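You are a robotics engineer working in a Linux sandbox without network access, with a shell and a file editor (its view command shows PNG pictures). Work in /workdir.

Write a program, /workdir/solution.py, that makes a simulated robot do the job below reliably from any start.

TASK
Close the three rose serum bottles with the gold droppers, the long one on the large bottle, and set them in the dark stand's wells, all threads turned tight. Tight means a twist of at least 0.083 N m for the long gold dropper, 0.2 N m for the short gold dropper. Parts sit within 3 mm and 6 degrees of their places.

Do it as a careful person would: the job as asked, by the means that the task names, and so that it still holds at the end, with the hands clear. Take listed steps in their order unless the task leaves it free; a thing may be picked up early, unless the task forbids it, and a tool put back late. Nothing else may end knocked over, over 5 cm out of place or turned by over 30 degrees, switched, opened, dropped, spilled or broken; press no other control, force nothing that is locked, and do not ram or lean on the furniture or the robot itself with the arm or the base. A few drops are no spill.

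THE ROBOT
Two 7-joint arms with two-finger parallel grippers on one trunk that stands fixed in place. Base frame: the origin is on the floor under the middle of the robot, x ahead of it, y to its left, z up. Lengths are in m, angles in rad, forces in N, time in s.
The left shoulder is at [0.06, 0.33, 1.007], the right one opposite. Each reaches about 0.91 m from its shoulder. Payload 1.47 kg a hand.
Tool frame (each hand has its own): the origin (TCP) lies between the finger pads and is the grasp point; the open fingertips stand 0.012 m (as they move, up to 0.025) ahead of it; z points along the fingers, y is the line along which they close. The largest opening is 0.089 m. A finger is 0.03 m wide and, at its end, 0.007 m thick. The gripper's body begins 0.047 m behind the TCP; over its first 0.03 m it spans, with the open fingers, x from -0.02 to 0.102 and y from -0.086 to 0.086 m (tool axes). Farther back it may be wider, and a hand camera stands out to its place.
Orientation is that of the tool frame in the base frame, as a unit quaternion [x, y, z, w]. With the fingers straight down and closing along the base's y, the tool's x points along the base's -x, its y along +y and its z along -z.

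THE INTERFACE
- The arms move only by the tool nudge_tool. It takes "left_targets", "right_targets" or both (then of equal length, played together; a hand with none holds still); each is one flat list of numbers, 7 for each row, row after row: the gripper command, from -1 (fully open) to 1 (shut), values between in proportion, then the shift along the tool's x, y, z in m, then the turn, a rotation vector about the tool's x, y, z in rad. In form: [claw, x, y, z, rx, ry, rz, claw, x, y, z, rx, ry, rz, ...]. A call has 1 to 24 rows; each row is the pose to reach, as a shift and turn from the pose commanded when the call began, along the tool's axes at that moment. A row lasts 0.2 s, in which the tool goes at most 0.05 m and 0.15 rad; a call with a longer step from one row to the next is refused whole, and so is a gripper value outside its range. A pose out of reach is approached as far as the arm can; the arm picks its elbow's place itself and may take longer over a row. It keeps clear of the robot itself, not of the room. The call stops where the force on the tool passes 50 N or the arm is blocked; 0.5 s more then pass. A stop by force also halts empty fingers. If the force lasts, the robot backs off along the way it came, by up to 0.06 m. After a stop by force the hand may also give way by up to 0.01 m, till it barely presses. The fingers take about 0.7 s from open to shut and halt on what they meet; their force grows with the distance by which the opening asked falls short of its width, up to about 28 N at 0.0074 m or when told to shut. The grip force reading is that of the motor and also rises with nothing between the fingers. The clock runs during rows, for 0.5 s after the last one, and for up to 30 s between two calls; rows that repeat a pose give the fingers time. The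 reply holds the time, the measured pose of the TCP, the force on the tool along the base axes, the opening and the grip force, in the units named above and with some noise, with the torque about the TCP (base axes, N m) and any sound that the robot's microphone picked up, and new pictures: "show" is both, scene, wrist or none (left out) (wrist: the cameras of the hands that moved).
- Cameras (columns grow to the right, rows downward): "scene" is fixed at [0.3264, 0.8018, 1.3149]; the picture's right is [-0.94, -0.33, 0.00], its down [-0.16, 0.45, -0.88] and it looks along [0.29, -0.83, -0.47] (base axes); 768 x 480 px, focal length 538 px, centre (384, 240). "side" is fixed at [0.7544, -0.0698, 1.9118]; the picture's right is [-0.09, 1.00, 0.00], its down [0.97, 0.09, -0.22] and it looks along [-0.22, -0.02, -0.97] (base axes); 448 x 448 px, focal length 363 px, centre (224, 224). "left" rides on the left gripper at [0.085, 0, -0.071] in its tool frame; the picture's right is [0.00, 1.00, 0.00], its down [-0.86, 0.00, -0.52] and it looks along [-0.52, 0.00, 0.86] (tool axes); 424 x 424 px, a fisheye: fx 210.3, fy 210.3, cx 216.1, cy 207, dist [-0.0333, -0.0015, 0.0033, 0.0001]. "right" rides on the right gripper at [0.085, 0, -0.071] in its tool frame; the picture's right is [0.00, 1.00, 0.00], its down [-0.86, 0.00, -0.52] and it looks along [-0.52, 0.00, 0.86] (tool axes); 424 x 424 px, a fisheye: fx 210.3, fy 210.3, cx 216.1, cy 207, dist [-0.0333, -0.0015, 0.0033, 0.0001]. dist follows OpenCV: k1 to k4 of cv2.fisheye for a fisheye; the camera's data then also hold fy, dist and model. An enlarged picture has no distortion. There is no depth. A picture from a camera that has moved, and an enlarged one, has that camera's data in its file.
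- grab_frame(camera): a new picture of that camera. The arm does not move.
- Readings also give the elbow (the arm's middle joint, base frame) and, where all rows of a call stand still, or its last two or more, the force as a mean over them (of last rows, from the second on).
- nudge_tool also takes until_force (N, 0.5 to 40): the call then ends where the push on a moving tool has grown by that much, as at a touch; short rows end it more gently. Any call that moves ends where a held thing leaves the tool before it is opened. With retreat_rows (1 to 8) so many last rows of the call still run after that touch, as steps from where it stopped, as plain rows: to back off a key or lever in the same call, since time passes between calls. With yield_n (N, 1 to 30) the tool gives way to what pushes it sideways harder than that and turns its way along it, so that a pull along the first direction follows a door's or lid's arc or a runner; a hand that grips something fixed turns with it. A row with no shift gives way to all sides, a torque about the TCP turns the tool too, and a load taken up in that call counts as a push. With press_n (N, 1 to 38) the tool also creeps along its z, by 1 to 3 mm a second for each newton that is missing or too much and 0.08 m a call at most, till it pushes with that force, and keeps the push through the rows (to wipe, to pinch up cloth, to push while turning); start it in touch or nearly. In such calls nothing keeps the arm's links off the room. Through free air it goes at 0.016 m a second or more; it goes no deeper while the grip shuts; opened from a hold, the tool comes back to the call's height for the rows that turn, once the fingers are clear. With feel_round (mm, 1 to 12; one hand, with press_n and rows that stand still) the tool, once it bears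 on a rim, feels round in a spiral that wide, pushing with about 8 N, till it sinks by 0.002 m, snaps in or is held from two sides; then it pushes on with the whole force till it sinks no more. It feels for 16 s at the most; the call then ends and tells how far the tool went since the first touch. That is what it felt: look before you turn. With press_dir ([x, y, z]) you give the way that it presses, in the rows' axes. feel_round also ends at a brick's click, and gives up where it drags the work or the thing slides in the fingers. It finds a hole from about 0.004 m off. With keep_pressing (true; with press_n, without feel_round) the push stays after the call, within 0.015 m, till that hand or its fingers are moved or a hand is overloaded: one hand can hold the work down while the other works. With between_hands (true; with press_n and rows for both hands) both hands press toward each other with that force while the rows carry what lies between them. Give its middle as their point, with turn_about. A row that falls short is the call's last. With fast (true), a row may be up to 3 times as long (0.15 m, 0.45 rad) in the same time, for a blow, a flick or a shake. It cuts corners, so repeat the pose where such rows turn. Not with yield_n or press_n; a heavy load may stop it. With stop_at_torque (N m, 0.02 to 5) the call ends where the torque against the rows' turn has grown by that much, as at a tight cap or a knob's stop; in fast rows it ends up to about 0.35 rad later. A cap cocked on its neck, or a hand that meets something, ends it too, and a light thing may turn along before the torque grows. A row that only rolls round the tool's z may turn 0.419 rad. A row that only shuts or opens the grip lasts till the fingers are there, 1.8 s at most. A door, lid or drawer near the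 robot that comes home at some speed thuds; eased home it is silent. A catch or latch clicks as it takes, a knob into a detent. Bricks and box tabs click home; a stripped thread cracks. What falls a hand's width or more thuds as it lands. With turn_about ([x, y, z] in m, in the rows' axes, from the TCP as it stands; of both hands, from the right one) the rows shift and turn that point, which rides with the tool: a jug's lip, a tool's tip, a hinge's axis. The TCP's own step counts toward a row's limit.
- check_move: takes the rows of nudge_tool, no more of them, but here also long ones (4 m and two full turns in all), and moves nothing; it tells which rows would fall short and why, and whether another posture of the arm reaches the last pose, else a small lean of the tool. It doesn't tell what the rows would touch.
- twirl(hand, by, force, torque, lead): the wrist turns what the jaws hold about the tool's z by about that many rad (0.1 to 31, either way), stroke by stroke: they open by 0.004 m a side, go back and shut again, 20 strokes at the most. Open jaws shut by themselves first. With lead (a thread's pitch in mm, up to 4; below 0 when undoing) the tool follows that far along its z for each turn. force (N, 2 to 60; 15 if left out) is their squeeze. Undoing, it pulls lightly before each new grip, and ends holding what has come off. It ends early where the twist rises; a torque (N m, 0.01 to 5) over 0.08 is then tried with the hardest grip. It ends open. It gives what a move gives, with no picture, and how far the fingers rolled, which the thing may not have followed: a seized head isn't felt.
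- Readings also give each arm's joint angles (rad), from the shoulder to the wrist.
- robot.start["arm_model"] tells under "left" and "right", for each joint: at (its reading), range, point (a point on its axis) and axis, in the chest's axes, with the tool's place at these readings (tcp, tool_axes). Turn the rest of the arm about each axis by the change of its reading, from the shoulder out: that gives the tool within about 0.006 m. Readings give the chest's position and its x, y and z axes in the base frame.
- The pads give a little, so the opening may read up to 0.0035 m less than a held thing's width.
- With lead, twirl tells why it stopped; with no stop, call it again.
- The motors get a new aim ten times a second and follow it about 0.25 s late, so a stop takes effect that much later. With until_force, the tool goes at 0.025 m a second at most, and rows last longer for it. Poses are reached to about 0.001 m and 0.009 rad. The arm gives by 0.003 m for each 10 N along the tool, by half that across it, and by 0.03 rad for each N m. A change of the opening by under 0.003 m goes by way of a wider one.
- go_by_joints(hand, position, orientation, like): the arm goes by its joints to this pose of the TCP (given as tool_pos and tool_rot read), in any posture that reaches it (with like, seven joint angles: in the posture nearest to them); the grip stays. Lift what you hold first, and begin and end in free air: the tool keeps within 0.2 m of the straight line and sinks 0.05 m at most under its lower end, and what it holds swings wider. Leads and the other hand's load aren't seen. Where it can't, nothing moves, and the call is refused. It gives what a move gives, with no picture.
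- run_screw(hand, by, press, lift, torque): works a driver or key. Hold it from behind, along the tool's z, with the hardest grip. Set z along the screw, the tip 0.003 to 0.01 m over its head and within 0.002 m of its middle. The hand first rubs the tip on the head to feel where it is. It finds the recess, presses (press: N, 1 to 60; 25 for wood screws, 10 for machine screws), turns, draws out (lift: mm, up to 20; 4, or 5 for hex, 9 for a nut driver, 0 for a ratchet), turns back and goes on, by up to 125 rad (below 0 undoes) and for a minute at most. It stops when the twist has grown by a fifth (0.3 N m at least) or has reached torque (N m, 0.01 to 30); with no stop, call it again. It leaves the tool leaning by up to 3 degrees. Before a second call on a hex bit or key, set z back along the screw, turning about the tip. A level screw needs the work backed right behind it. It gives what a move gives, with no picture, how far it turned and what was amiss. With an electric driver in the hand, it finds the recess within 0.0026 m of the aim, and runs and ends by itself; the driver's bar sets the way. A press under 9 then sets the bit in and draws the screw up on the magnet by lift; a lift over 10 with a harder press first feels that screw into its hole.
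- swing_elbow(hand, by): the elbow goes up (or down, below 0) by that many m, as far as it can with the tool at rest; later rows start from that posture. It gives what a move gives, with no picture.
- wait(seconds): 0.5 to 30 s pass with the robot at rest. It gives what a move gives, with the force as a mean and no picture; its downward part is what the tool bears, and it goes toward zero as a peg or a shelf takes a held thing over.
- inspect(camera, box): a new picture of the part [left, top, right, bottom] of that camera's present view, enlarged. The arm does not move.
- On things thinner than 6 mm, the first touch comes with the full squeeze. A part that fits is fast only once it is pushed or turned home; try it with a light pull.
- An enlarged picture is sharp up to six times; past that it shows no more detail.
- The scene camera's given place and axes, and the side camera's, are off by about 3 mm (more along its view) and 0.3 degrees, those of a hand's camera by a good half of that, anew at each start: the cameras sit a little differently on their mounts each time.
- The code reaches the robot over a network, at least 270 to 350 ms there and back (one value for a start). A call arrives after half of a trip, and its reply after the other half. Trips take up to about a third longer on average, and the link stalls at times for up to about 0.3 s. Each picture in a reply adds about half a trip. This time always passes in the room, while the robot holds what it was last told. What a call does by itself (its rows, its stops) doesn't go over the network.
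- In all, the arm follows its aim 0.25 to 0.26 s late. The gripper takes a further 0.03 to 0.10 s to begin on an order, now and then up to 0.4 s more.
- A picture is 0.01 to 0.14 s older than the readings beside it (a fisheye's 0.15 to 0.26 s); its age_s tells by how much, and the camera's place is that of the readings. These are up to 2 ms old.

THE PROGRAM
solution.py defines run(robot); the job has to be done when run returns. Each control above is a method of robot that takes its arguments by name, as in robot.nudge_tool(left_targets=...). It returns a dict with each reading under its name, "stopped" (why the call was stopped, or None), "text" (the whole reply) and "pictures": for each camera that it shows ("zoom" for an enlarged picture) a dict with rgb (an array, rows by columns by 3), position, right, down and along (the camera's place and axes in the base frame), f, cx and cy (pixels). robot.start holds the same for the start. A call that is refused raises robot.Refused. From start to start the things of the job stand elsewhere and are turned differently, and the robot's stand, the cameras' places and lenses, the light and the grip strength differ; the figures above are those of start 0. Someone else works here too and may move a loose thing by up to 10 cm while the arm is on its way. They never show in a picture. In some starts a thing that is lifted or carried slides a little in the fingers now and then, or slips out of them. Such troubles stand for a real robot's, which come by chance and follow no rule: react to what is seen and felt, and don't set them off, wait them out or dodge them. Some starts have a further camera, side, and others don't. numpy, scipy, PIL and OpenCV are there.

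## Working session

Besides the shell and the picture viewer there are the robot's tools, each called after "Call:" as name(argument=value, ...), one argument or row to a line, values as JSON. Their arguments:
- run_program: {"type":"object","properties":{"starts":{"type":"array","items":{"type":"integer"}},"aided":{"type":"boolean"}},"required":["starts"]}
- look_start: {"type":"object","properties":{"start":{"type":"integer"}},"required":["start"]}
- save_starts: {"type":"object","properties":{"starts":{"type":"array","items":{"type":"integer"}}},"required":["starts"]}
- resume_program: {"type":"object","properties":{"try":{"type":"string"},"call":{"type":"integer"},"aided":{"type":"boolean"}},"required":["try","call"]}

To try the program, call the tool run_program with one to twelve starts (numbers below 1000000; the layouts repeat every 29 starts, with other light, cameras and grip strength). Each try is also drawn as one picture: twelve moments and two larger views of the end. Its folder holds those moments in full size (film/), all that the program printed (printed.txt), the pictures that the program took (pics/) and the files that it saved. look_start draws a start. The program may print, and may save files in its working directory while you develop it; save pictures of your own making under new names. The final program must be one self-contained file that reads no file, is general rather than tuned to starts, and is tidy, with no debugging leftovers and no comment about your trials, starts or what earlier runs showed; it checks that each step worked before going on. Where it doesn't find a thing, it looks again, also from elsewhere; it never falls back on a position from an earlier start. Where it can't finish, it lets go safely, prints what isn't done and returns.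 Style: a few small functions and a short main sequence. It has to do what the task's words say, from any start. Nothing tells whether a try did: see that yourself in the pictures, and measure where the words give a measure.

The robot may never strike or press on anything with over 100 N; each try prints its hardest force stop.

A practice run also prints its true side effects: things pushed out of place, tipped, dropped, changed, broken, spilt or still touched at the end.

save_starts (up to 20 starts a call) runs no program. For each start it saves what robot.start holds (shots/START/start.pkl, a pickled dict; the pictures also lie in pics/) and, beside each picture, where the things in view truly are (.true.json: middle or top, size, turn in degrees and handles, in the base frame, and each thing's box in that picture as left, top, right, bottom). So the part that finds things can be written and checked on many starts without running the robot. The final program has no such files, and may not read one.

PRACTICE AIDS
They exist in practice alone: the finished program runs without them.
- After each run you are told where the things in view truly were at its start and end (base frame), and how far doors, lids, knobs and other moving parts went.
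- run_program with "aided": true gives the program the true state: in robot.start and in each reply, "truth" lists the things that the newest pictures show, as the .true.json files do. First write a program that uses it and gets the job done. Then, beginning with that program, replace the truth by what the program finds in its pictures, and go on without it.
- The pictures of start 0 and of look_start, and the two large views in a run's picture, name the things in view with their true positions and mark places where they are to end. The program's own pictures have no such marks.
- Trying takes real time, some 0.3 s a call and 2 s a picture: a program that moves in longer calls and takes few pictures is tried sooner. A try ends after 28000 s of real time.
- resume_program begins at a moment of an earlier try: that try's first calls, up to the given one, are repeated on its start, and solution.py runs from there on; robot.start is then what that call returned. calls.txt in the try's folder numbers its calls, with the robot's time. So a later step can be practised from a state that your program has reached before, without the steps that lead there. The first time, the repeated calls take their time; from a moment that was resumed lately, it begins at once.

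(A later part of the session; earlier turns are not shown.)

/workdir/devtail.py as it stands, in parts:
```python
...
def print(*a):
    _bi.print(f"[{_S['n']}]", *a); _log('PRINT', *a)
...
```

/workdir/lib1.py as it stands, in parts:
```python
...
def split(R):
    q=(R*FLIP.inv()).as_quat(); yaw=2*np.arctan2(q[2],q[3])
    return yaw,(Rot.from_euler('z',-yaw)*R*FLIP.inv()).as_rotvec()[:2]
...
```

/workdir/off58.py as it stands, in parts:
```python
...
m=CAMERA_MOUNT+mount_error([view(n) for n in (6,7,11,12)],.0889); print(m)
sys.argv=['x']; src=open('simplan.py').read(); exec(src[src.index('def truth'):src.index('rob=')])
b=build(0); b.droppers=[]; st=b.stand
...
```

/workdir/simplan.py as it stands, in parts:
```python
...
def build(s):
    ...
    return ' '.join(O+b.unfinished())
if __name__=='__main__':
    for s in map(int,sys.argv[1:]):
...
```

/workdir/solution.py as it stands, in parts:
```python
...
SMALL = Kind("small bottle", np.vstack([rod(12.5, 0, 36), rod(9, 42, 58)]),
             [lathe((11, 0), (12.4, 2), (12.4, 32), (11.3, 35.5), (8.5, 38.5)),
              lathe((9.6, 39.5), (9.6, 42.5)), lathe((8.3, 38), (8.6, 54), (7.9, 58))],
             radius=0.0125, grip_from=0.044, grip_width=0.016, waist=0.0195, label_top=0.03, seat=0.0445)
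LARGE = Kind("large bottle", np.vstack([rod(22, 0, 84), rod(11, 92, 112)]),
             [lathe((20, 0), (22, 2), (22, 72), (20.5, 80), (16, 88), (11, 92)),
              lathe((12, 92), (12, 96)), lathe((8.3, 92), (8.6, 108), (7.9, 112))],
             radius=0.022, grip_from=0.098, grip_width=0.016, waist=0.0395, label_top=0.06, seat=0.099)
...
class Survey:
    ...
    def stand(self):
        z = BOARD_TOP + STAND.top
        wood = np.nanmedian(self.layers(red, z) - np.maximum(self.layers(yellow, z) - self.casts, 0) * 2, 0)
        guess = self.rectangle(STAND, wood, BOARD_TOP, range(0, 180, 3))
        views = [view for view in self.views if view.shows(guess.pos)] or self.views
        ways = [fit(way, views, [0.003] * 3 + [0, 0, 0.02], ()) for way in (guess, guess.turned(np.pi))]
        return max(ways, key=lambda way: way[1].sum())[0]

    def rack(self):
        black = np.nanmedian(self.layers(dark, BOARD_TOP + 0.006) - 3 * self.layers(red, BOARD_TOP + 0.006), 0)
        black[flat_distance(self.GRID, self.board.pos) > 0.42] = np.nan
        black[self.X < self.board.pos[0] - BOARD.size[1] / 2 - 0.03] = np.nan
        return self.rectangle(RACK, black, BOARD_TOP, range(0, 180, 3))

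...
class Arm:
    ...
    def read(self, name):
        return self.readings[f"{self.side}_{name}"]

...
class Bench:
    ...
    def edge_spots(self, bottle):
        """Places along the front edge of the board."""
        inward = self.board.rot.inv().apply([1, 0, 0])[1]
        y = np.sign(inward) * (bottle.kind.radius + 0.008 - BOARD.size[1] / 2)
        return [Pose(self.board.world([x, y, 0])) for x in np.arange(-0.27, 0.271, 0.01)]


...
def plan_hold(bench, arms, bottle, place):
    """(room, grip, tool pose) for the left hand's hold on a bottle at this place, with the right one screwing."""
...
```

View /workdir/v/m.png

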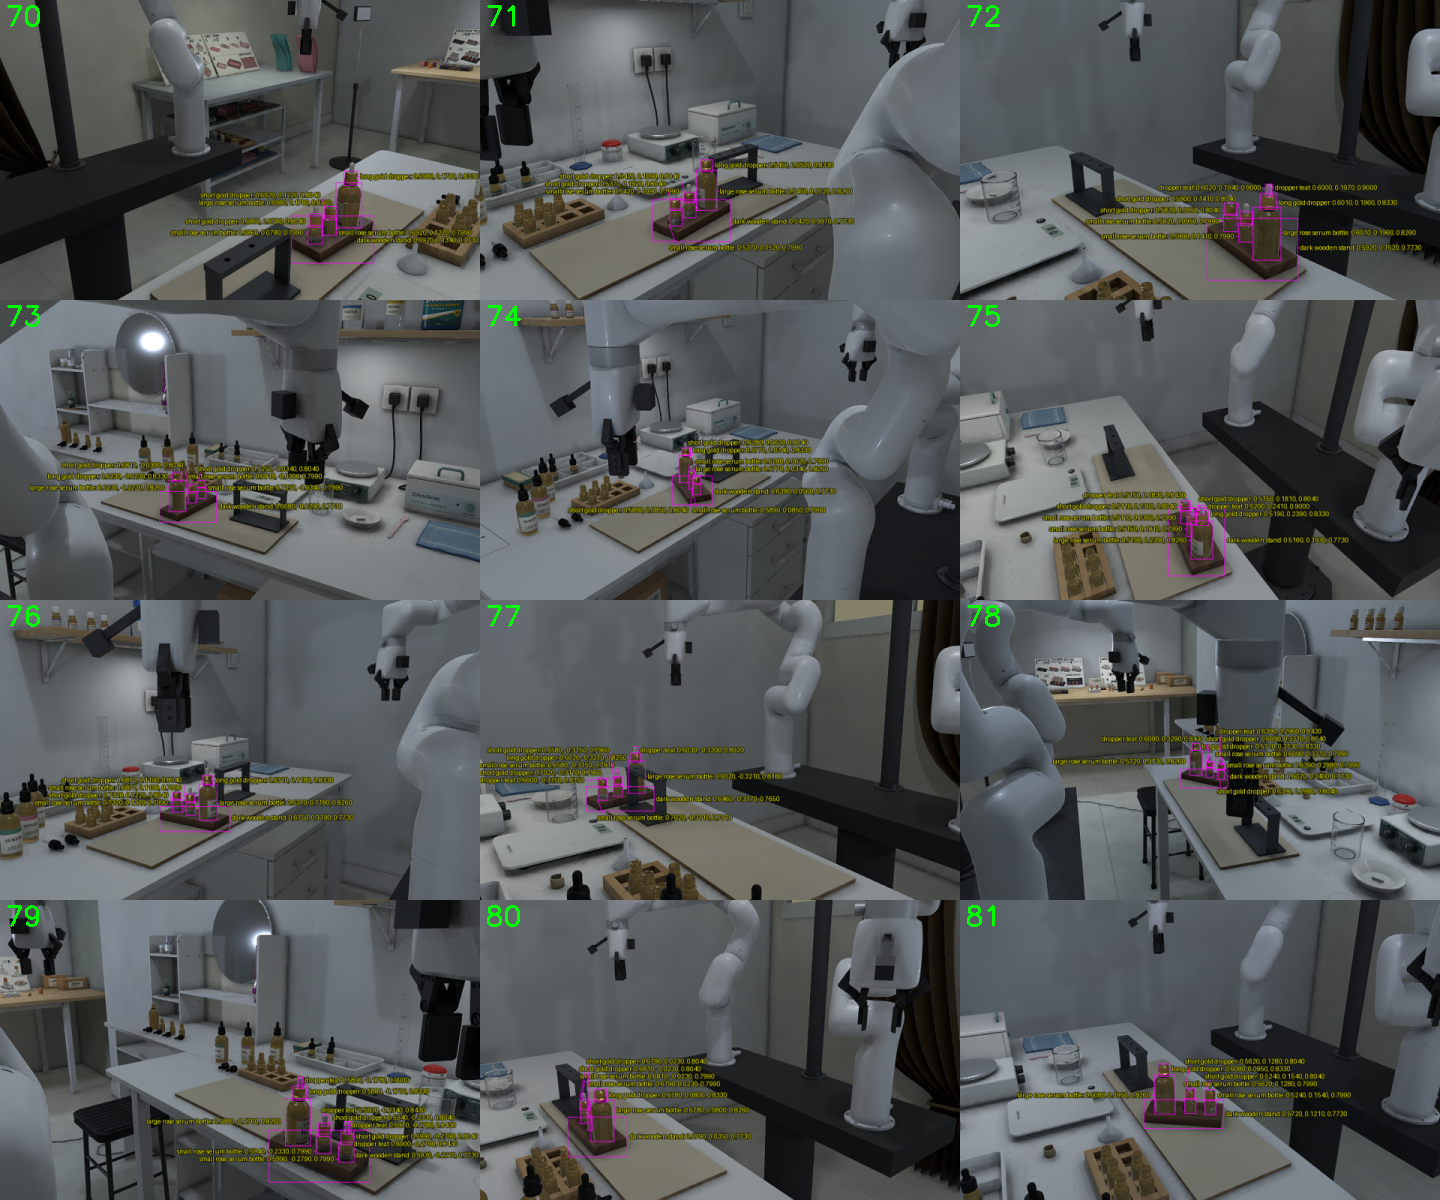

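```bash
cd /workdir && cat > offs.py <<'E'
import numpy as np
def report(D):
    for s,(x,y,yaw,L,a,b) in D.items():
        u=np.array([np.cos(np.radians(yaw)),np.sin(np.radians(yaw))]); c=np.array([x,y])
        sm=sorted((a,b),key=lambda p:(np.array(p)-c)@u)
        print(s,[round(1000*np.linalg.norm(np.array(p)-c-w*u),1) for p,w in zip((L,*sm),(-.045,.012,.057))])
E
python - <<'E' | sed 's/np.float64//g'
from offs import report
report({70:(.692,.134,-96,(.698,.178),(.692,.122),(.686,.078)),71:(.542,.097,94,(.545,.052),(.542,.109),(.537,.152)),
72:(.592,.152,-101,(.601,.196),(.582,.095),(.59,.141)),73:(.668,-.029,-5,(.623,-.023),(.681,-.03),(.725,-.034)),
74:(.639,.056,151,(.677,.034),(.589,.085),(.628,.062)),75:(.516,.193,-95,(.519,.239),(.511,.136),(.515,.181)),
76:(.675,.119,3,(.631,.118),(.732,.122),(.687,.119)),77:(.646,-.317,6,(.602,-.321),(.658,-.315),(.702,-.311)),
78:(.602,.34,-49,(.572,.373),(.639,.298),(.609,.331)),79:(.593,-.221,-84,(.588,-.176),(.594,-.233),(.599,-.279)),
80:(.679,.035,-89,(.678,.08),(.679,.023),(.681,-.023)),81:(.572,.121,144,(.608,.095),(.524,.154),(.562,.128))})
E
```

```text
70 [(1.5), (1.3), (0.7)]
71 [(0.2), (0.8), (2.1)]
72 [(0.4), (0.8), (1.4)]
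73 [(2.1), (1.0), (0.2)]
74 [(1.4), (0.5), (1.4)]
75 [(1.5), (0.1), (0.2)]
76 [(1.6), (0.6), (0.1)]
77 [(1.0), (0.7), (0.7)]
78 [(1.1), (0.9), (1.1)]
79 [(0.4), (0.3), (1.3)]
80 [(0.2), (0.2), (1.4)]
81 [(0.6), (0.3), (2.0)]
```

Call:
run_program(
  starts=[82,83,84,85,86,87,88,89,90,91,92,95],
)

```text
start 82: the program ran to its end; ended at 1166 s after 482 calls; force stops 0; side effects: none; picture: runs/023_start82/film.png
truly, at the start (base frame, m): dark wooden stand middle [0.705, 0.042, 0.773], turned 48.0 degrees; large rose serum bottle middle [0.634, 0.214, 0.819], turned 57.0 degrees; small rose serum bottle middle [0.627, -0.147, 0.792], turned -11.0 degrees; small rose serum bottle middle [0.556, 0.229, 0.792], turned -23.0 degrees; long gold dropper middle [0.706, -0.219, 0.831], turned -88.0 degrees; short gold dropper middle [0.704, -0.171, 0.857], turned -88.0 degrees; short gold dropper middle [0.708, -0.267, 0.857], turned -88.0 degrees; dropper teat middle [0.708, -0.269, 0.896], slid to -0.0 (shut 0.0, open 0.002); dropper teat middle [0.708, -0.265, 0.896], slid to -0.0 (shut 0.0, open 0.002); dropper teat middle [0.706, -0.221, 0.898], slid to -0.0 (shut 0.0, open 0.002); dropper teat middle [0.704, -0.173, 0.896], slid to -0.0 (shut 0.0, open 0.002); pipette holder middle [0.706, -0.219, 0.815], turned -88.0 degrees
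truly, at the end (base frame, m): dark wooden stand middle [0.705, 0.042, 0.773], turned 48.0 degrees; large rose serum bottle middle [0.676, 0.009, 0.826], turned 43.0 degrees; small rose serum bottle middle [0.743, 0.083, 0.799], turned 62.0 degrees; small rose serum bottle middle [0.712, 0.051, 0.799], turned -37.0 degrees; long gold dropper middle [0.676, 0.009, 0.833], turned 88.0 degrees; short gold dropper middle [0.743, 0.083, 0.804], turned 108.0 degrees; short gold dropper middle [0.712, 0.051, 0.804], turned -176.0 degrees
truly, parts that move: dropper teat slides from 0 (shut) to 2 (open) mm: -0 at the start, -0 to -0 on the way, -0 at the end; kitchen scale tare button slides from 0 (shut) to 2 (open) mm: -0 at the start, -0 to -0 on the way, -0 at the end

start 83: the program ran to its end; ended at 1158 s after 487 calls; force stops 0; side effects: none; picture: runs/023_start83/film.png
truly, at the start (base frame, m): dark wooden stand middle [0.613, 0.067, 0.773], turned 163.0 degrees; large rose serum bottle middle [0.648, 0.279, 0.819], turned -170.0 degrees; small rose serum bottle middle [0.544, 0.203, 0.792], turned -104.0 degrees; small rose serum bottle middle [0.542, 0.341, 0.792], turned 165.0 degrees; long gold dropper middle [0.645, -0.113, 0.831], turned -93.0 degrees; short gold dropper middle [0.647, -0.065, 0.857], turned -93.0 degrees; short gold dropper middle [0.643, -0.161, 0.857], turned -93.0 degrees; dropper teat middle [0.648, -0.063, 0.896], slid to -0.0 (shut 0.0, open 0.002); dropper teat middle [0.647, -0.067, 0.896], slid to -0.0 (shut 0.0, open 0.002); cream work board middle [0.62, 0.089, 0.759], turned -93.0 degrees; dropper teat middle [0.645, -0.111, 0.898], slid to -0.0 (shut 0.0, open 0.002); dropper teat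 middle [0.645, -0.115, 0.898], slid to -0.0 (shut 0.0, open 0.002)
truly, at the end (base frame, m): dark wooden stand middle [0.613, 0.067, 0.773], turned 163.0 degrees; large rose serum bottle middle [0.655, 0.053, 0.826], turned 158.0 degrees; small rose serum bottle middle [0.6, 0.07, 0.799], turned -120.0 degrees; small rose serum bottle middle [0.557, 0.084, 0.799], turned 150.0 degrees; long gold dropper middle [0.655, 0.053, 0.833], turned 118.0 degrees; short gold dropper middle [0.557, 0.084, 0.804], turned 77.0 degrees; short gold dropper middle [0.6, 0.07, 0.804], turned 73.0 degrees
truly, parts that move: dropper teat slides from 0 (shut) to 2 (open) mm: -0 at the start, -0 to -0 on the way, -0 at the end; kitchen scale tare button slides from 0 (shut) to 2 (open) mm: -0 at the start, -0 to -0 on the way, -0 at the end

start 84: the program ran to its end; ended at 1117 s after 484 calls; force stops 0; side effects: none; picture: runs/023_start84/film.png
truly, at the start (base frame, m): dark wooden stand middle [0.669, -0.058, 0.773], turned -88.0 degrees; large rose serum bottle middle [0.682, 0.097, 0.819], turned 13.0 degrees; small rose serum bottle middle [0.573, -0.012, 0.792], turned 13.0 degrees; small rose serum bottle middle [0.57, -0.103, 0.792], turned 178.0 degrees; long gold dropper middle [0.661, -0.253, 0.831], turned -88.0 degrees; short gold dropper middle [0.659, -0.205, 0.857], turned -88.0 degrees; short gold dropper middle [0.662, -0.301, 0.857], turned -88.0 degrees; dropper teat middle [0.662, -0.299, 0.896], slid to -0.0 (shut 0.0, open 0.002); dropper teat middle [0.661, -0.251, 0.898], slid to -0.0 (shut 0.0, open 0.002); dropper teat middle [0.659, -0.203, 0.896], slid to -0.0 (shut 0.0, open 0.002); pipette holder middle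 [0.661, -0.253, 0.815], turned -88.0 degrees; cream work board middle [0.619, -0.054, 0.759], turned -88.0 degrees
truly, at the end (base frame, m): dark wooden stand middle [0.669, -0.058, 0.773], turned -88.0 degrees; large rose serum bottle middle [0.669, -0.012, 0.826], turned -3.0 degrees; small rose serum bottle middle [0.672, -0.114, 0.799], turned 28.0 degrees; small rose serum bottle middle [0.67, -0.068, 0.799], turned -174.0 degrees; long gold dropper middle [0.669, -0.012, 0.833], turned 141.0 degrees; short gold dropper middle [0.672, -0.114, 0.804], turned 78.0 degrees; short gold dropper middle [0.67, -0.068, 0.804], turned -168.0 degrees
truly, parts that move: dropper teat slides from 0 (shut) to 2 (open) mm: -0 at the start, -0 to -0 on the way, -0 at the end; kitchen scale tare button slides from 0 (shut) to 2 (open) mm: -0 at the start, -0 to -0 on the way, -0 at the end

start 85: the program ran to its end; ended at 1373 s after 571 calls; force stops 0; side effects: none; picture: runs/023_start85/film.png
truly, at the start (base frame, m): dark wooden stand middle [0.657, 0.263, 0.773], turned 105.0 degrees; large rose serum bottle middle [0.59, 0.406, 0.819], turned 0.0 degrees; small rose serum bottle middle [0.517, 0.194, 0.792], turned 90.0 degrees; small rose serum bottle middle [0.575, 0.157, 0.792], turned -107.0 degrees; long gold dropper middle [0.649, 0.006, 0.831], turned -89.0 degrees; short gold dropper middle [0.649, 0.054, 0.857], turned -89.0 degrees; short gold dropper middle [0.65, -0.042, 0.857], turned -89.0 degrees; dropper teat middle [0.649, 0.052, 0.896], slid to -0.0 (shut 0.0, open 0.002); cream work board middle [0.612, 0.205, 0.759], turned -89.0 degrees; dropper teat middle [0.649, 0.004, 0.898], slid to -0.0 (shut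 0.0, open 0.002)
truly, at the end (base frame, m): dark wooden stand middle [0.658, 0.261, 0.773], turned 104.0 degrees; large rose serum bottle middle [0.669, 0.219, 0.826], turned -30.0 degrees; small rose serum bottle middle [0.645, 0.317, 0.799], turned 45.0 degrees; small rose serum bottle middle [0.654, 0.273, 0.799], turned -92.0 degrees; long gold dropper middle [0.669, 0.219, 0.833], turned 109.0 degrees; short gold dropper middle [0.654, 0.273, 0.804], turned 100.0 degrees; short gold dropper middle [0.645, 0.317, 0.804], turned 47.0 degrees; dropper teat middle [0.644, 0.315, 0.843], slid to -0.0 (shut 0.0, open 0.002); dropper teat middle [0.646, 0.318, 0.843], slid to -0.0 (shut 0.0, open 0.002)
truly, parts that move: dropper teat slides from 0 (shut) to 2 (open) mm: -0 at the start, -0 to -0 on the way, -0 at the end; kitchen scale tare button slides from 0 (shut) to 2 (open) mm: -0 at the start, -0 to -0 on the way, -0 at the end
Trouble: there is no way for the long dropper

start 86: the program ran to its end; ended at 899 s after 418 calls; force stops 0; side effects: none; picture: runs/023_start86/film.png
truly, at the start (base frame, m): dark wooden stand middle [0.585, 0.185, 0.773], turned -90.0 degrees; large rose serum bottle middle [0.511, 0.24, 0.819], turned -179.0 degrees; small rose serum bottle middle [0.567, 0.355, 0.792], turned -21.0 degrees; small rose serum bottle middle [0.45, 0.285, 0.792], turned -35.0 degrees; long gold dropper middle [0.571, -0.01, 0.831], turned -90.0 degrees; short gold dropper middle [0.571, 0.038, 0.857], turned -90.0 degrees; short gold dropper middle [0.572, -0.058, 0.857], turned -90.0 degrees; dropper teat middle [0.572, -0.06, 0.896], slid to -0.0 (shut 0.0, open 0.002); dropper teat middle [0.572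, -0.056, 0.896], slid to -0.0 (shut 0.0, open 0.002); dropper teat middle [0.571, -0.012, 0.898], slid to -0.0 (shut 0.0, open 0.002); dropper teat middle [0.571, -0.008, 0.898], slid to -0.0 (shut 0.0, open 0.002); dropper teat middle [0.571, 0.036, 0.896], slid to -0.0 (shut 0.0, open 0.002); dropper teat middle [0.571, 0.04, 0.896], slid to -0.0 (shut 0.0, open 0.002); pipette holder middle [0.571, -0.01, 0.815], turned -90.0 degrees; cream work board middle [0.535, 0.19, 0.759], turned -90.0 degrees
truly, at the end (base frame, m): dark wooden stand middle [0.585, 0.185, 0.773], turned -90.0 degrees; large rose serum bottle middle [0.534, 0.31, 0.819], turned -164.0 degrees; small rose serum bottle middle [0.567, 0.355, 0.792], turned -21.0 degrees; small rose serum bottle middle [0.532, 0.41, 0.792], turned -20.0 degrees; long gold dropper middle [0.571, -0.01, 0.831], turned -90.0 degrees; short gold dropper middle [0.571, 0.038, 0.857], turned -90.0 degrees; short gold dropper middle [0.572, -0.058, 0.857], turned -90.0 degrees; dropper teat middle [0.715, 0.536, 0.885], slid to -0.0 (shut 0.0, open 0.002); labelled stock bottle's dropper middle [0.715, 0.538, 0.818], turned -95.0 degrees; dropper teat middle [0.649, 0.464, 0.766], slid to -0.0 (shut 0.0, open 0.002); dropper teat middle [0.649, 0.427, 0.766], slid to -0.0 (shut 0.0, open 0.002); spare dropper middle [0.688, 0.468, 0.765], turned -87.0 degrees
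truly, parts that move: dropper teat slides from 0 (shut) to 2 (open) mm: -0 at the start, -0 to -0 on the way, -0 at the end; kitchen scale tare button slides from 0 (shut) to 2 (open) mm: -0 at the start, -0 to -0 on the way, -0 at the end; UV box lid turns from 0 (shut) to 100 (open) degrees: -0 at the start, -0 to -0 on the way, -0 at the end; stir knob turns from 0 (shut) to 180 (open) degrees: 0 at the start, 0 to 0 on the way, 0 at the end; UV box start button slides from 0 (shut) to 3 (open) mm: -0 at the start, -0 to -0 on the way, -0 at the end
Trouble: there is no room to go on
Trouble: there is no room to go on
Trouble: there is no room to go on
Trouble: there is no room to go on
Trouble: there is no room to go on
Trouble: there is no room to go on
Trouble: there is no room to go on
Trouble: there is no room to go on
Not done: a small bottle is not closed tight; a small bottle is not closed tight; a large bottle is not closed tight; a small bottle is not in its well; a small bottle is not in its well; a large bottle is not in its well

start 87: the program ran to its end; ended at 1663 s after 726 calls; force stops 0; side effects: spilled 6 ml or g; something was spilt; picture: runs/023_start87/film.png
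truly, at the start (base frame, m): dark wooden stand middle [0.682, 0.311, 0.773], turned -95.0 degrees; large rose serum bottle middle [0.581, 0.007, 0.819], turned -16.0 degrees; small rose serum bottle middle [0.594, 0.198, 0.792], turned 134.0 degrees; small rose serum bottle middle [0.546, 0.225, 0.784], turned 81.0 degrees; long gold dropper middle [0.71, -0.168, 0.831], turned -91.0 degrees; short gold dropper middle [0.711, -0.12, 0.857], turned -91.0 degrees; short gold dropper middle [0.709, -0.216, 0.857], turned -91.0 degrees
truly, at the end (base frame, m): dark wooden stand middle [0.683, 0.302, 0.773], turned -94.0 degrees; large rose serum bottle middle [0.687, 0.348, 0.826], turned 0.0 degrees; small rose serum bottle middle [0.682, 0.291, 0.799], turned 146.0 degrees; small rose serum bottle middle [0.679, 0.246, 0.799], turned -59.0 degrees; long gold dropper middle [0.687, 0.348, 0.833], turned 105.0 degrees; short gold dropper middle [0.679, 0.246, 0.804], turned -24.0 degrees; short gold dropper middle [0.682, 0.291, 0.804], turned 100.0 degrees; dropper teat middle [0.687, 0.35, 0.9], slid to -0.0 (shut 0.0, open 0.002); dropper teat middle [0.688, 0.346, 0.9], slid to -0.0 (shut 0.0, open 0.002)
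truly, parts that move: dropper teat slides from 0 (shut) to 2 (open) mm: -0 at the start, -0 to -0 on the way, -0 at the end; kitchen scale tare button slides from 0 (shut) to 2 (open) mm: -0 at the start, -0 to -0 on the way, -0 at the end
Trouble: the left hand was stopped on its way (stopped in row 17 (left hand): the held thing left the tool; the commanded pose is now the measured one)
Trouble: the left hand was stopped on its way (stopped in row 2 (left hand): the force on the tool changed by as much as was asked; the commanded pose now lies on the row's line, as far along as the tool got)
Trouble: the left hand was stopped on its way (stopped in row 5 (left hand): the force on the tool changed by as much as was asked; the commanded pose now lies on the row's line, as far along as the tool got)
Trouble: there is no way for the small bottle

start 88: the program ran to its end; ended at 1040 s after 440 calls; force stops 0; side effects: none; picture: runs/023_start88/film.png
truly, at the start (base frame, m): dark wooden stand middle [0.653, 0.086, 0.773], turned -42.0 degrees; large rose serum bottle middle [0.664, 0.322, 0.819], turned -57.0 degrees; small rose serum bottle middle [0.531, -0.025, 0.792], turned 133.0 degrees; small rose serum bottle middle [0.609, -0.035, 0.792], turned 13.0 degrees; long gold dropper middle [0.661, -0.139, 0.831], turned -87.0 degrees; short gold dropper middle [0.659, -0.091, 0.857], turned -87.0 degrees; short gold dropper middle [0.664, -0.187, 0.857], turned -87.0 degrees; dropper teat middle [0.662, -0.141, 0.898], slid to -0.0 (shut 0.0, open 0.002); dropper teat middle [0.664, -0.189, 0.896], slid to -0.0 (shut 0.0, open 0.002); dropper teat middle [0.659, -0.093, 0.896], slid to -0.0 (shut 0.0, open 0.002); cream work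 board middle [0.615, 0.059, 0.759], turned -87.0 degrees
truly, at the end (base frame, m): dark wooden stand middle [0.654, 0.085, 0.773], turned -42.0 degrees; large rose serum bottle middle [0.622, 0.116, 0.826], turned -73.0 degrees; small rose serum bottle middle [0.663, 0.076, 0.799], turned 149.0 degrees; small rose serum bottle middle [0.696, 0.047, 0.799], turned -92.0 degrees; long gold dropper middle [0.622, 0.116, 0.833], turned 142.0 degrees; short gold dropper middle [0.696, 0.047, 0.804], turned 41.0 degrees; short gold dropper middle [0.663, 0.076, 0.804], turned 66.0 degrees
truly, parts that move: dropper teat slides from 0 (shut) to 2 (open) mm: -0 at the start, -0 to -0 on the way, -0 at the end; kitchen scale tare button slides from 0 (shut) to 2 (open) mm: -0 at the start, -0 to -0 on the way, -0 at the end; stir knob turns from 0 (shut) to 180 (open) degrees: 0 at the start, 0 to 0 on the way, 0 at the end

start 89: the program ran to its end; ended at 1197 s after 520 calls; force stops 0; side effects: none; picture: runs/023_start89/film.png
truly, at the start (base frame, m): dark wooden stand middle [0.662, -0.075, 0.773], turned -179.0 degrees; large rose serum bottle middle [0.753, 0.175, 0.819], turned -80.0 degrees; small rose serum bottle middle [0.686, 0.18, 0.792], turned 12.0 degrees; small rose serum bottle middle [0.608, 0.07, 0.792], turned -29.0 degrees; long gold dropper middle [0.71, -0.235, 0.831], turned -90.0 degrees; short gold dropper middle [0.71, -0.187, 0.857], turned -90.0 degrees; short gold dropper middle [0.709, -0.283, 0.857], turned -90.0 degrees; dropper teat middle [0.71, -0.237, 0.898], slid to -0.0 (shut 0.0, open 0.002); dropper teat middle [0.71, -0.233, 0.898], slid to -0.0 (shut 0.0, open 0.002); dropper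 teat middle [0.709, -0.281, 0.896], slid to -0.0 (shut 0.0, open 0.002); dropper teat middle [0.709, -0.285, 0.896], slid to -0.0 (shut 0.0, open 0.002); dropper teat middle [0.71, -0.189, 0.896], slid to -0.0 (shut 0.0, open 0.002); dropper teat middle [0.71, -0.185, 0.896], slid to -0.0 (shut 0.0, open 0.002); pipette holder middle [0.71, -0.235, 0.815], turned -90.0 degrees
truly, at the end (base frame, m): dark wooden stand middle [0.662, -0.075, 0.773], turned -179.0 degrees; large rose serum bottle middle [0.708, -0.075, 0.826], turned -109.0 degrees; small rose serum bottle middle [0.606, -0.076, 0.799], turned -13.0 degrees; small rose serum bottle middle [0.651, -0.075, 0.799], turned -33.0 degrees; long gold dropper middle [0.708, -0.075, 0.833], turned 49.0 degrees; short gold dropper middle [0.606, -0.076, 0.804], turned 119.0 degrees; short gold dropper middle [0.651, -0.075, 0.804], turned 57.0 degrees
truly, parts that move: dropper teat slides from 0 (shut) to 2 (open) mm: -0 at the start, -0 to -0 on the way, -0 at the end; kitchen scale tare button slides from 0 (shut) to 2 (open) mm: -0 at the start, -0 to -0 on the way, -0 at the end

start 90: the program ran to its end; ended at 1237 s after 515 calls; force stops 0; side effects: none; picture: runs/023_start90/film.png
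truly, at the start (base frame, m): dark wooden stand middle [0.536, 0.157, 0.773], turned -142.0 degrees; large rose serum bottle middle [0.508, 0.339, 0.819], turned -180.0 degrees; small rose serum bottle middle [0.63, 0.354, 0.792], turned 160.0 degrees; small rose serum bottle middle [0.495, 0.035, 0.792], turned 131.0 degrees; long gold dropper middle [0.586, -0.117, 0.831], turned -91.0 degrees; short gold dropper middle [0.586, -0.069, 0.857], turned -91.0 degrees; short gold dropper middle [0.586, -0.165, 0.857], turned -91.0 degrees; cream work board middle [0.553, 0.083, 0.759], turned -91.0 degrees; dropper teat middle [0.586, -0.068, 0.896], slid to -0.0 (shut 0.0, open 0.002); dropper teat middle [0.586, -0.071, 0.896], slid to -0.0 (shut 0.0, open 0.002); dropper teat middle [0.586, -0.115, 0.898], slid to -0.0 (shut 0.0, open 0.002); dropper teat middle [0.586, -0.119, 0.898], slid to -0.0 (shut 0.0, open 0.002); empty spare bottle middle [0.734, 0.271, 0.79], turned -50.0 degrees; empty spare bottle middle [0.734, 0.312, 0.79], turned -90.0 degrees; dropper teat middle [0.586, -0.163, 0.896], slid to -0.0 (shut 0.0, open 0.002); pipette holder middle [0.586, -0.117, 0.815], turned -91.0 degrees
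truly, at the end (base frame, m): dark wooden stand middle [0.536, 0.157, 0.773], turned -142.0 degrees; large rose serum bottle middle [0.572, 0.184, 0.826], turned 165.0 degrees; small rose serum bottle middle [0.491, 0.121, 0.799], turned 169.0 degrees; small rose serum bottle middle [0.526, 0.15, 0.799], turned 132.0 degrees; long gold dropper middle [0.572, 0.184, 0.833], turned 139.0 degrees; short gold dropper middle [0.526, 0.15, 0.804], turned 73.0 degrees; short gold dropper middle [0.491, 0.121, 0.804], turned 114.0 degrees; dropper teat middle [0.573, 0.183, 0.9], slid to -0.0 (shut 0.0, open 0.002)
truly, parts that move: dropper teat slides from 0 (shut) to 2 (open) mm: -0 at the start, -0 to -0 on the way, -0 at the end; kitchen scale tare button slides from 0 (shut) to 2 (open) mm: -0 at the start, -0 to -0 on the way, -0 at the end; heat knob turns from 0 (shut) to 180 (open) degrees: 0 at the start, 0 to 0 on the way, 0 at the end; stir knob turns from 0 (shut) to 180 (open) degrees: 0 at the start, 0 to 0 on the way, 0 at the end
Trouble: the left hand was stopped on its way (stopped in row 1 (left hand): the held thing left the tool; the commanded pose is now the measured one)

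start 91: the program ran to its end; ended at 1110 s after 450 calls; force stops 0; side effects: none; picture: runs/023_start91/film.png
truly, at the start (base frame, m): dark wooden stand middle [0.584, -0.036, 0.773], turned 73.0 degrees; large rose serum bottle middle [0.497, 0.032, 0.819], turned -94.0 degrees; small rose serum bottle middle [0.639, 0.162, 0.792], turned 120.0 degrees; small rose serum bottle middle [0.61, 0.248, 0.792], turned 65.0 degrees; long gold dropper middle [0.593, -0.22, 0.831], turned -93.0 degrees; short gold dropper middle [0.595, -0.172, 0.857], turned -93.0 degrees; short gold dropper middle [0.591, -0.268, 0.857], turned -93.0 degrees; dropper teat middle [0.595, -0.17, 0.896], slid to -0.0 (shut 0.0, open 0.002); dropper teat middle [0.595, -0.174, 0.896], slid to -0.0 (shut 0.0, open 0.002); cream work board middle [0.567, -0.019, 0.759], turned -93.0 degrees; dropper teat middle [0.593, -0.218, 0.898], slid to -0.0 (shut 0.0, open 0.002); dropper teat middle [0.593, -0.222, 0.898], slid to -0.0 (shut 0.0, open 0.002)
truly, at the end (base frame, m): dark wooden stand middle [0.585, -0.036, 0.773], turned 73.0 degrees; large rose serum bottle middle [0.572, -0.079, 0.826], turned -110.0 degrees; small rose serum bottle middle [0.601, 0.019, 0.799], turned 102.0 degrees; small rose serum bottle middle [0.589, -0.025, 0.799], turned 45.0 degrees; long gold dropper middle [0.572, -0.079, 0.833], turned 107.0 degrees; short gold dropper middle [0.601, 0.019, 0.804], turned 74.0 degrees; short gold dropper middle [0.589, -0.025, 0.804], turned 56.0 degrees
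truly, parts that move: dropper teat slides from 0 (shut) to 2 (open) mm: -0 at the start, -0 to -0 on the way, -0 at the end; kitchen scale tare button slides from 0 (shut) to 2 (open) mm: -0 at the start, -0 to -0 on the way, -0 at the end

start 92: the program ran to its end; ended at 1059 s after 445 calls; force stops 0; side effects: none; picture: runs/023_start92/film.png
truly, at the start (base frame, m): dark wooden stand middle [0.628, -0.08, 0.773], turned 98.0 degrees; large rose serum bottle middle [0.593, 0.143, 0.819], turned -56.0 degrees; small rose serum bottle middle [0.54, -0.096, 0.792], turned -68.0 degrees; small rose serum bottle middle [0.676, 0.235, 0.784], turned -17.0 degrees; long gold dropper middle [0.634, -0.286, 0.831], turned -91.0 degrees; short gold dropper middle [0.635, -0.238, 0.857], turned -91.0 degrees; short gold dropper middle [0.633, -0.334, 0.857], turned -91.0 degrees; dropper teat middle [0.635, -0.236, 0.896], slid to -0.0 (shut 0.0, open 0.002); dropper teat middle [0.635, -0.24, 0.896], slid to -0.0 (shut 0.0, open 0.002); cream work board middle [0.602, -0.085, 0.759], turned -91.0 degrees; dropper teat middle [0.634, -0.284, 0.898], slid to -0.0 (shut 0.0, open 0.002); dropper teat middle [0.634, -0.288, 0.898], slid to -0.0 (shut 0.0, open 0.002); dropper teat middle [0.634, -0.332, 0.896], slid to -0.0 (shut 0.0, open 0.002); dropper teat middle [0.633, -0.336, 0.896], slid to -0.0 (shut 0.0, open 0.002); pipette holder middle [0.634, -0.286, 0.815], turned -91.0 degrees; empty spare bottle middle [0.784, 0.121, 0.79], turned -50.0 degrees
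truly, at the end (base frame, m): dark wooden stand middle [0.628, -0.08, 0.773], turned 98.0 degrees; large rose serum bottle middle [0.635, -0.123, 0.826], turned -87.0 degrees; small rose serum bottle middle [0.619, -0.023, 0.799], turned -90.0 degrees; small rose serum bottle middle [0.628, -0.068, 0.799], turned -69.0 degrees; long gold dropper middle [0.635, -0.123, 0.833], turned 107.0 degrees; short gold dropper middle [0.619, -0.023, 0.804], turned 39.0 degrees; short gold dropper middle [0.628, -0.068, 0.804], turned 160.0 degrees
truly, parts that move: dropper teat slides from 0 (shut) to 2 (open) mm: -0 at the start, -0 to -0 on the way, -0 at the end; stir knob turns from 0 (shut) to 180 (open) degrees: 0 at the start, 0 to 0 on the way, 0 at the end; kitchen scale tare button slides from 0 (shut) to 2 (open) mm: -0 at the start, -0 to -0 on the way, -0 at the end

start 95: the program ran to its end; ended at 1146 s after 488 calls; force stops 0; side effects: none; picture: runs/023_start95/film.png
truly, at the start (base frame, m): dark wooden stand middle [0.609, 0.169, 0.773], turned 111.0 degrees; large rose serum bottle middle [0.563, 0.323, 0.819], turned 100.0 degrees; small rose serum bottle middle [0.618, -0.063, 0.792], turned 79.0 degrees; small rose serum bottle middle [0.785, 0.222, 0.776], turned -83.0 degrees; long gold dropper middle [0.693, -0.104, 0.831], turned -90.0 degrees; short gold dropper middle [0.692, -0.056, 0.857], turned -90.0 degrees; short gold dropper middle [0.693, -0.152, 0.857], turned -90.0 degrees; dropper teat middle [0.692, -0.054, 0.896], slid to -0.0 (shut 0.0, open 0.002); dropper teat middle [0.692, -0.058, 0.896], slid to -0.0 (shut 0.0, open 0.002)
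truly, at the end (base frame, m): dark wooden stand middle [0.61, 0.169, 0.773], turned 111.0 degrees; large rose serum bottle middle [0.626, 0.127, 0.826], turned 85.0 degrees; small rose serum bottle middle [0.605, 0.179, 0.799], turned 122.0 degrees; small rose serum bottle middle [0.59, 0.222, 0.799], turned -68.0 degrees; long gold dropper middle [0.626, 0.127, 0.833], turned 125.0 degrees; short gold dropper middle [0.59, 0.222, 0.804], turned 47.0 degrees; short gold dropper middle [0.605, 0.179, 0.804], turned 88.0 degrees; dropper teat middle [0.591, 0.223, 0.843], slid to -0.0 (shut 0.0, open 0.002); dropper teat middle [0.589, 0.22, 0.843], slid to -0.0 (shut 0.0, open 0.002)
truly, parts that move: dropper teat slides from 0 (shut) to 2 (open) mm: -0 at the start, -0 to -0 on the way, -0 at the end; kitchen scale tare button slides from 0 (shut) to 2 (open) mm: -0 at the start, -0 to -0 on the way, -0 at the end
```

```bash
cd /workdir && cmp solution.py old/final_022.py && echo same; cat > t.py <<'E'
import sys
sys.argv=['x']
exec(open('simplan.py').read().split("if __name__")[0])
np.set_printoptions(precision=3,suppress=True)
b=build(28); print('board',b.board.pos,'edge',b.edge,'rack',b.rack.pos,'stand',b.stand.pos)
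bt=[x for x in b.bottles if x.kind is SMALL][0]
for K in (SMALL,LARGE):
  bt=[x for x in b.bottles if x.kind is K][0]
  print(K.name,[(round(p.pos[1],2),round(plan_hold(b,arms,bt,p)[0]*1000)) for p in b.edge_spots(bt)][::-1][:36])
E
python t.py | sed 's/np.float64//g'; cat runs/010_start28/printed.txt | cut -c1-150; grep ">> transfer\|>> hold\|BENCH" runs/010_start28/log.txt | cut -c1-150
```

```text
same
board [0.536 0.19  0.763] edge 0.3960000000000001 rack [ 0.571 -0.01   0.763] stand [0.585 0.185 0.763]
small bottle [((0.46), -1000), ((0.45), -1000), ((0.44), -1000), ((0.43), -1000), ((0.42), -1000), ((0.41), -1000), ((0.4), -1000), ((0.39), -1000), ((0.38), -1000), ((0.37), -1000), ((0.36), -1000), ((0.35), -1000), ((0.34), -1000), ((0.33), -1000), ((0.32), -1000), ((0.31), -1000), ((0.3), -1000), ((0.29), -1000), ((0.28), -1000), ((0.27), -1000), ((0.26), -1000), ((0.25), -1000), ((0.24), -1000), ((0.23), -1000), ((0.22), -1000), ((0.21), -1000), ((0.2), -1000), ((0.19), -1000), ((0.18), -1000), ((0.17), -1000), ((0.16), -1000), ((0.15), -1000), ((0.14), 12), ((0.13), 12), ((0.12), 12), ((0.11), 12)]
large bottle [((0.46), -1000), ((0.45), -1000), ((0.44), -1000), ((0.43), -1000), ((0.42), -1000), ((0.41), -1000), ((0.4), -1000), ((0.39), -1000), ((0.38), -1000), ((0.37), -1000), ((0.36), -1000), ((0.35), -1000), ((0.34), -1000), ((0.33), -1000), ((0.32), -1000), ((0.31), -1000), ((0.3), -1000), ((0.29), -1000), ((0.28), -1000), ((0.27), -1000), ((0.26), -1000), ((0.25), -1000), ((0.24), -1000), ((0.23), -1000), ((0.22), -1000), ((0.21), -1000), ((0.2), -1000), ((0.19), -1000), ((0.18), -1000), ((0.17), 12), ((0.16), 12), ((0.15), 12), ((0.14), 12), ((0.13), 12), ((0.12), 12), ((0.11), 12)]
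[259] Trouble: the right hand missed the long dropper
[475] Trouble: the stand is not where it was
[522] Trouble: the stand is not where it was
[523] Not done: a small bottle is not in its well; a large bottle is not in its well; a small bottle is not in its well
   BENCH board [0.536 0.19  0.763] edge 0.382 crate [0.704 0.296 0.755] rack [ 0.572 -0.01   0.763] stand [0.5855 0.1855 0.7614] missing []
>> transfer small bottle@[0.4501 0.2856 0.7629] ->[0.4565 0.14   0.763 ] cpu 24
>> hold small bottle@[0.4556 0.1399 0.7626] cpu 27
>> transfer short dropper@[ 0.5716 -0.0586  0.8659] ->[0.4562 0.1399 0.8135] small bottle@[0.4562 0.1399 0.7635] cpu 27
>> transfer small bottle@[0.5673 0.3553 0.7635] ->[0.4565 0.07   0.763 ] cpu 36
>> hold small bottle@[0.4567 0.0711 0.7629] cpu 42
>> transfer short dropper@[0.571  0.0376 0.8661] ->[0.457  0.071  0.8142] small bottle@[0.457  0.071  0.7642] cpu 42
>> transfer large bottle@[0.5108 0.2397 0.7628] ->[0.466 0.    0.763] cpu 50
>> hold large bottle@[ 0.4664 -0.0003  0.7641] cpu 55
>> transfer long dropper@[ 0.5714 -0.0104  0.8663] ->[0.466  0.0001 0.8681] large bottle@[0.466  0.0001 0.7641] cpu 56
   BENCH board [0.536 0.19  0.763] edge 0.382 crate [0.704 0.296 0.755] rack [ 0.572 -0.01   0.763] stand [0.5855 0.1855 0.7613] missing []
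>> hold large bottle@[0.4657 0.     0.7633] cpu 78
>> transfer long dropper@[ 0.5719 -0.0101  0.8669] ->[0.4659 0.0001 0.8674] large bottle@[0.4659 0.0001 0.7634] cpu 78
>> transfer small bottle@[0.4554 0.0709 0.762 ] ->[0.5859 0.1732 0.7704] cpu 86
>> transfer small bottle@[0.4559 0.1408 0.7621] ->[0.5858 0.1282 0.7705] cpu 95
>> transfer small bottle@[0.5861 0.1741 0.769 ] ->[0.5878 0.1731 0.7725] cpu 103
>> transfer large bottle@[0.4659 0.0001 0.7634] ->[0.5874 0.2308 0.7694] cpu 111
   BENCH board [0.536 0.19  0.763] edge 0.382 crate [0.704 0.296 0.755] rack [ 0.572 -0.012  0.763] stand [0.5878 0.1847 0.7576] missing []
```

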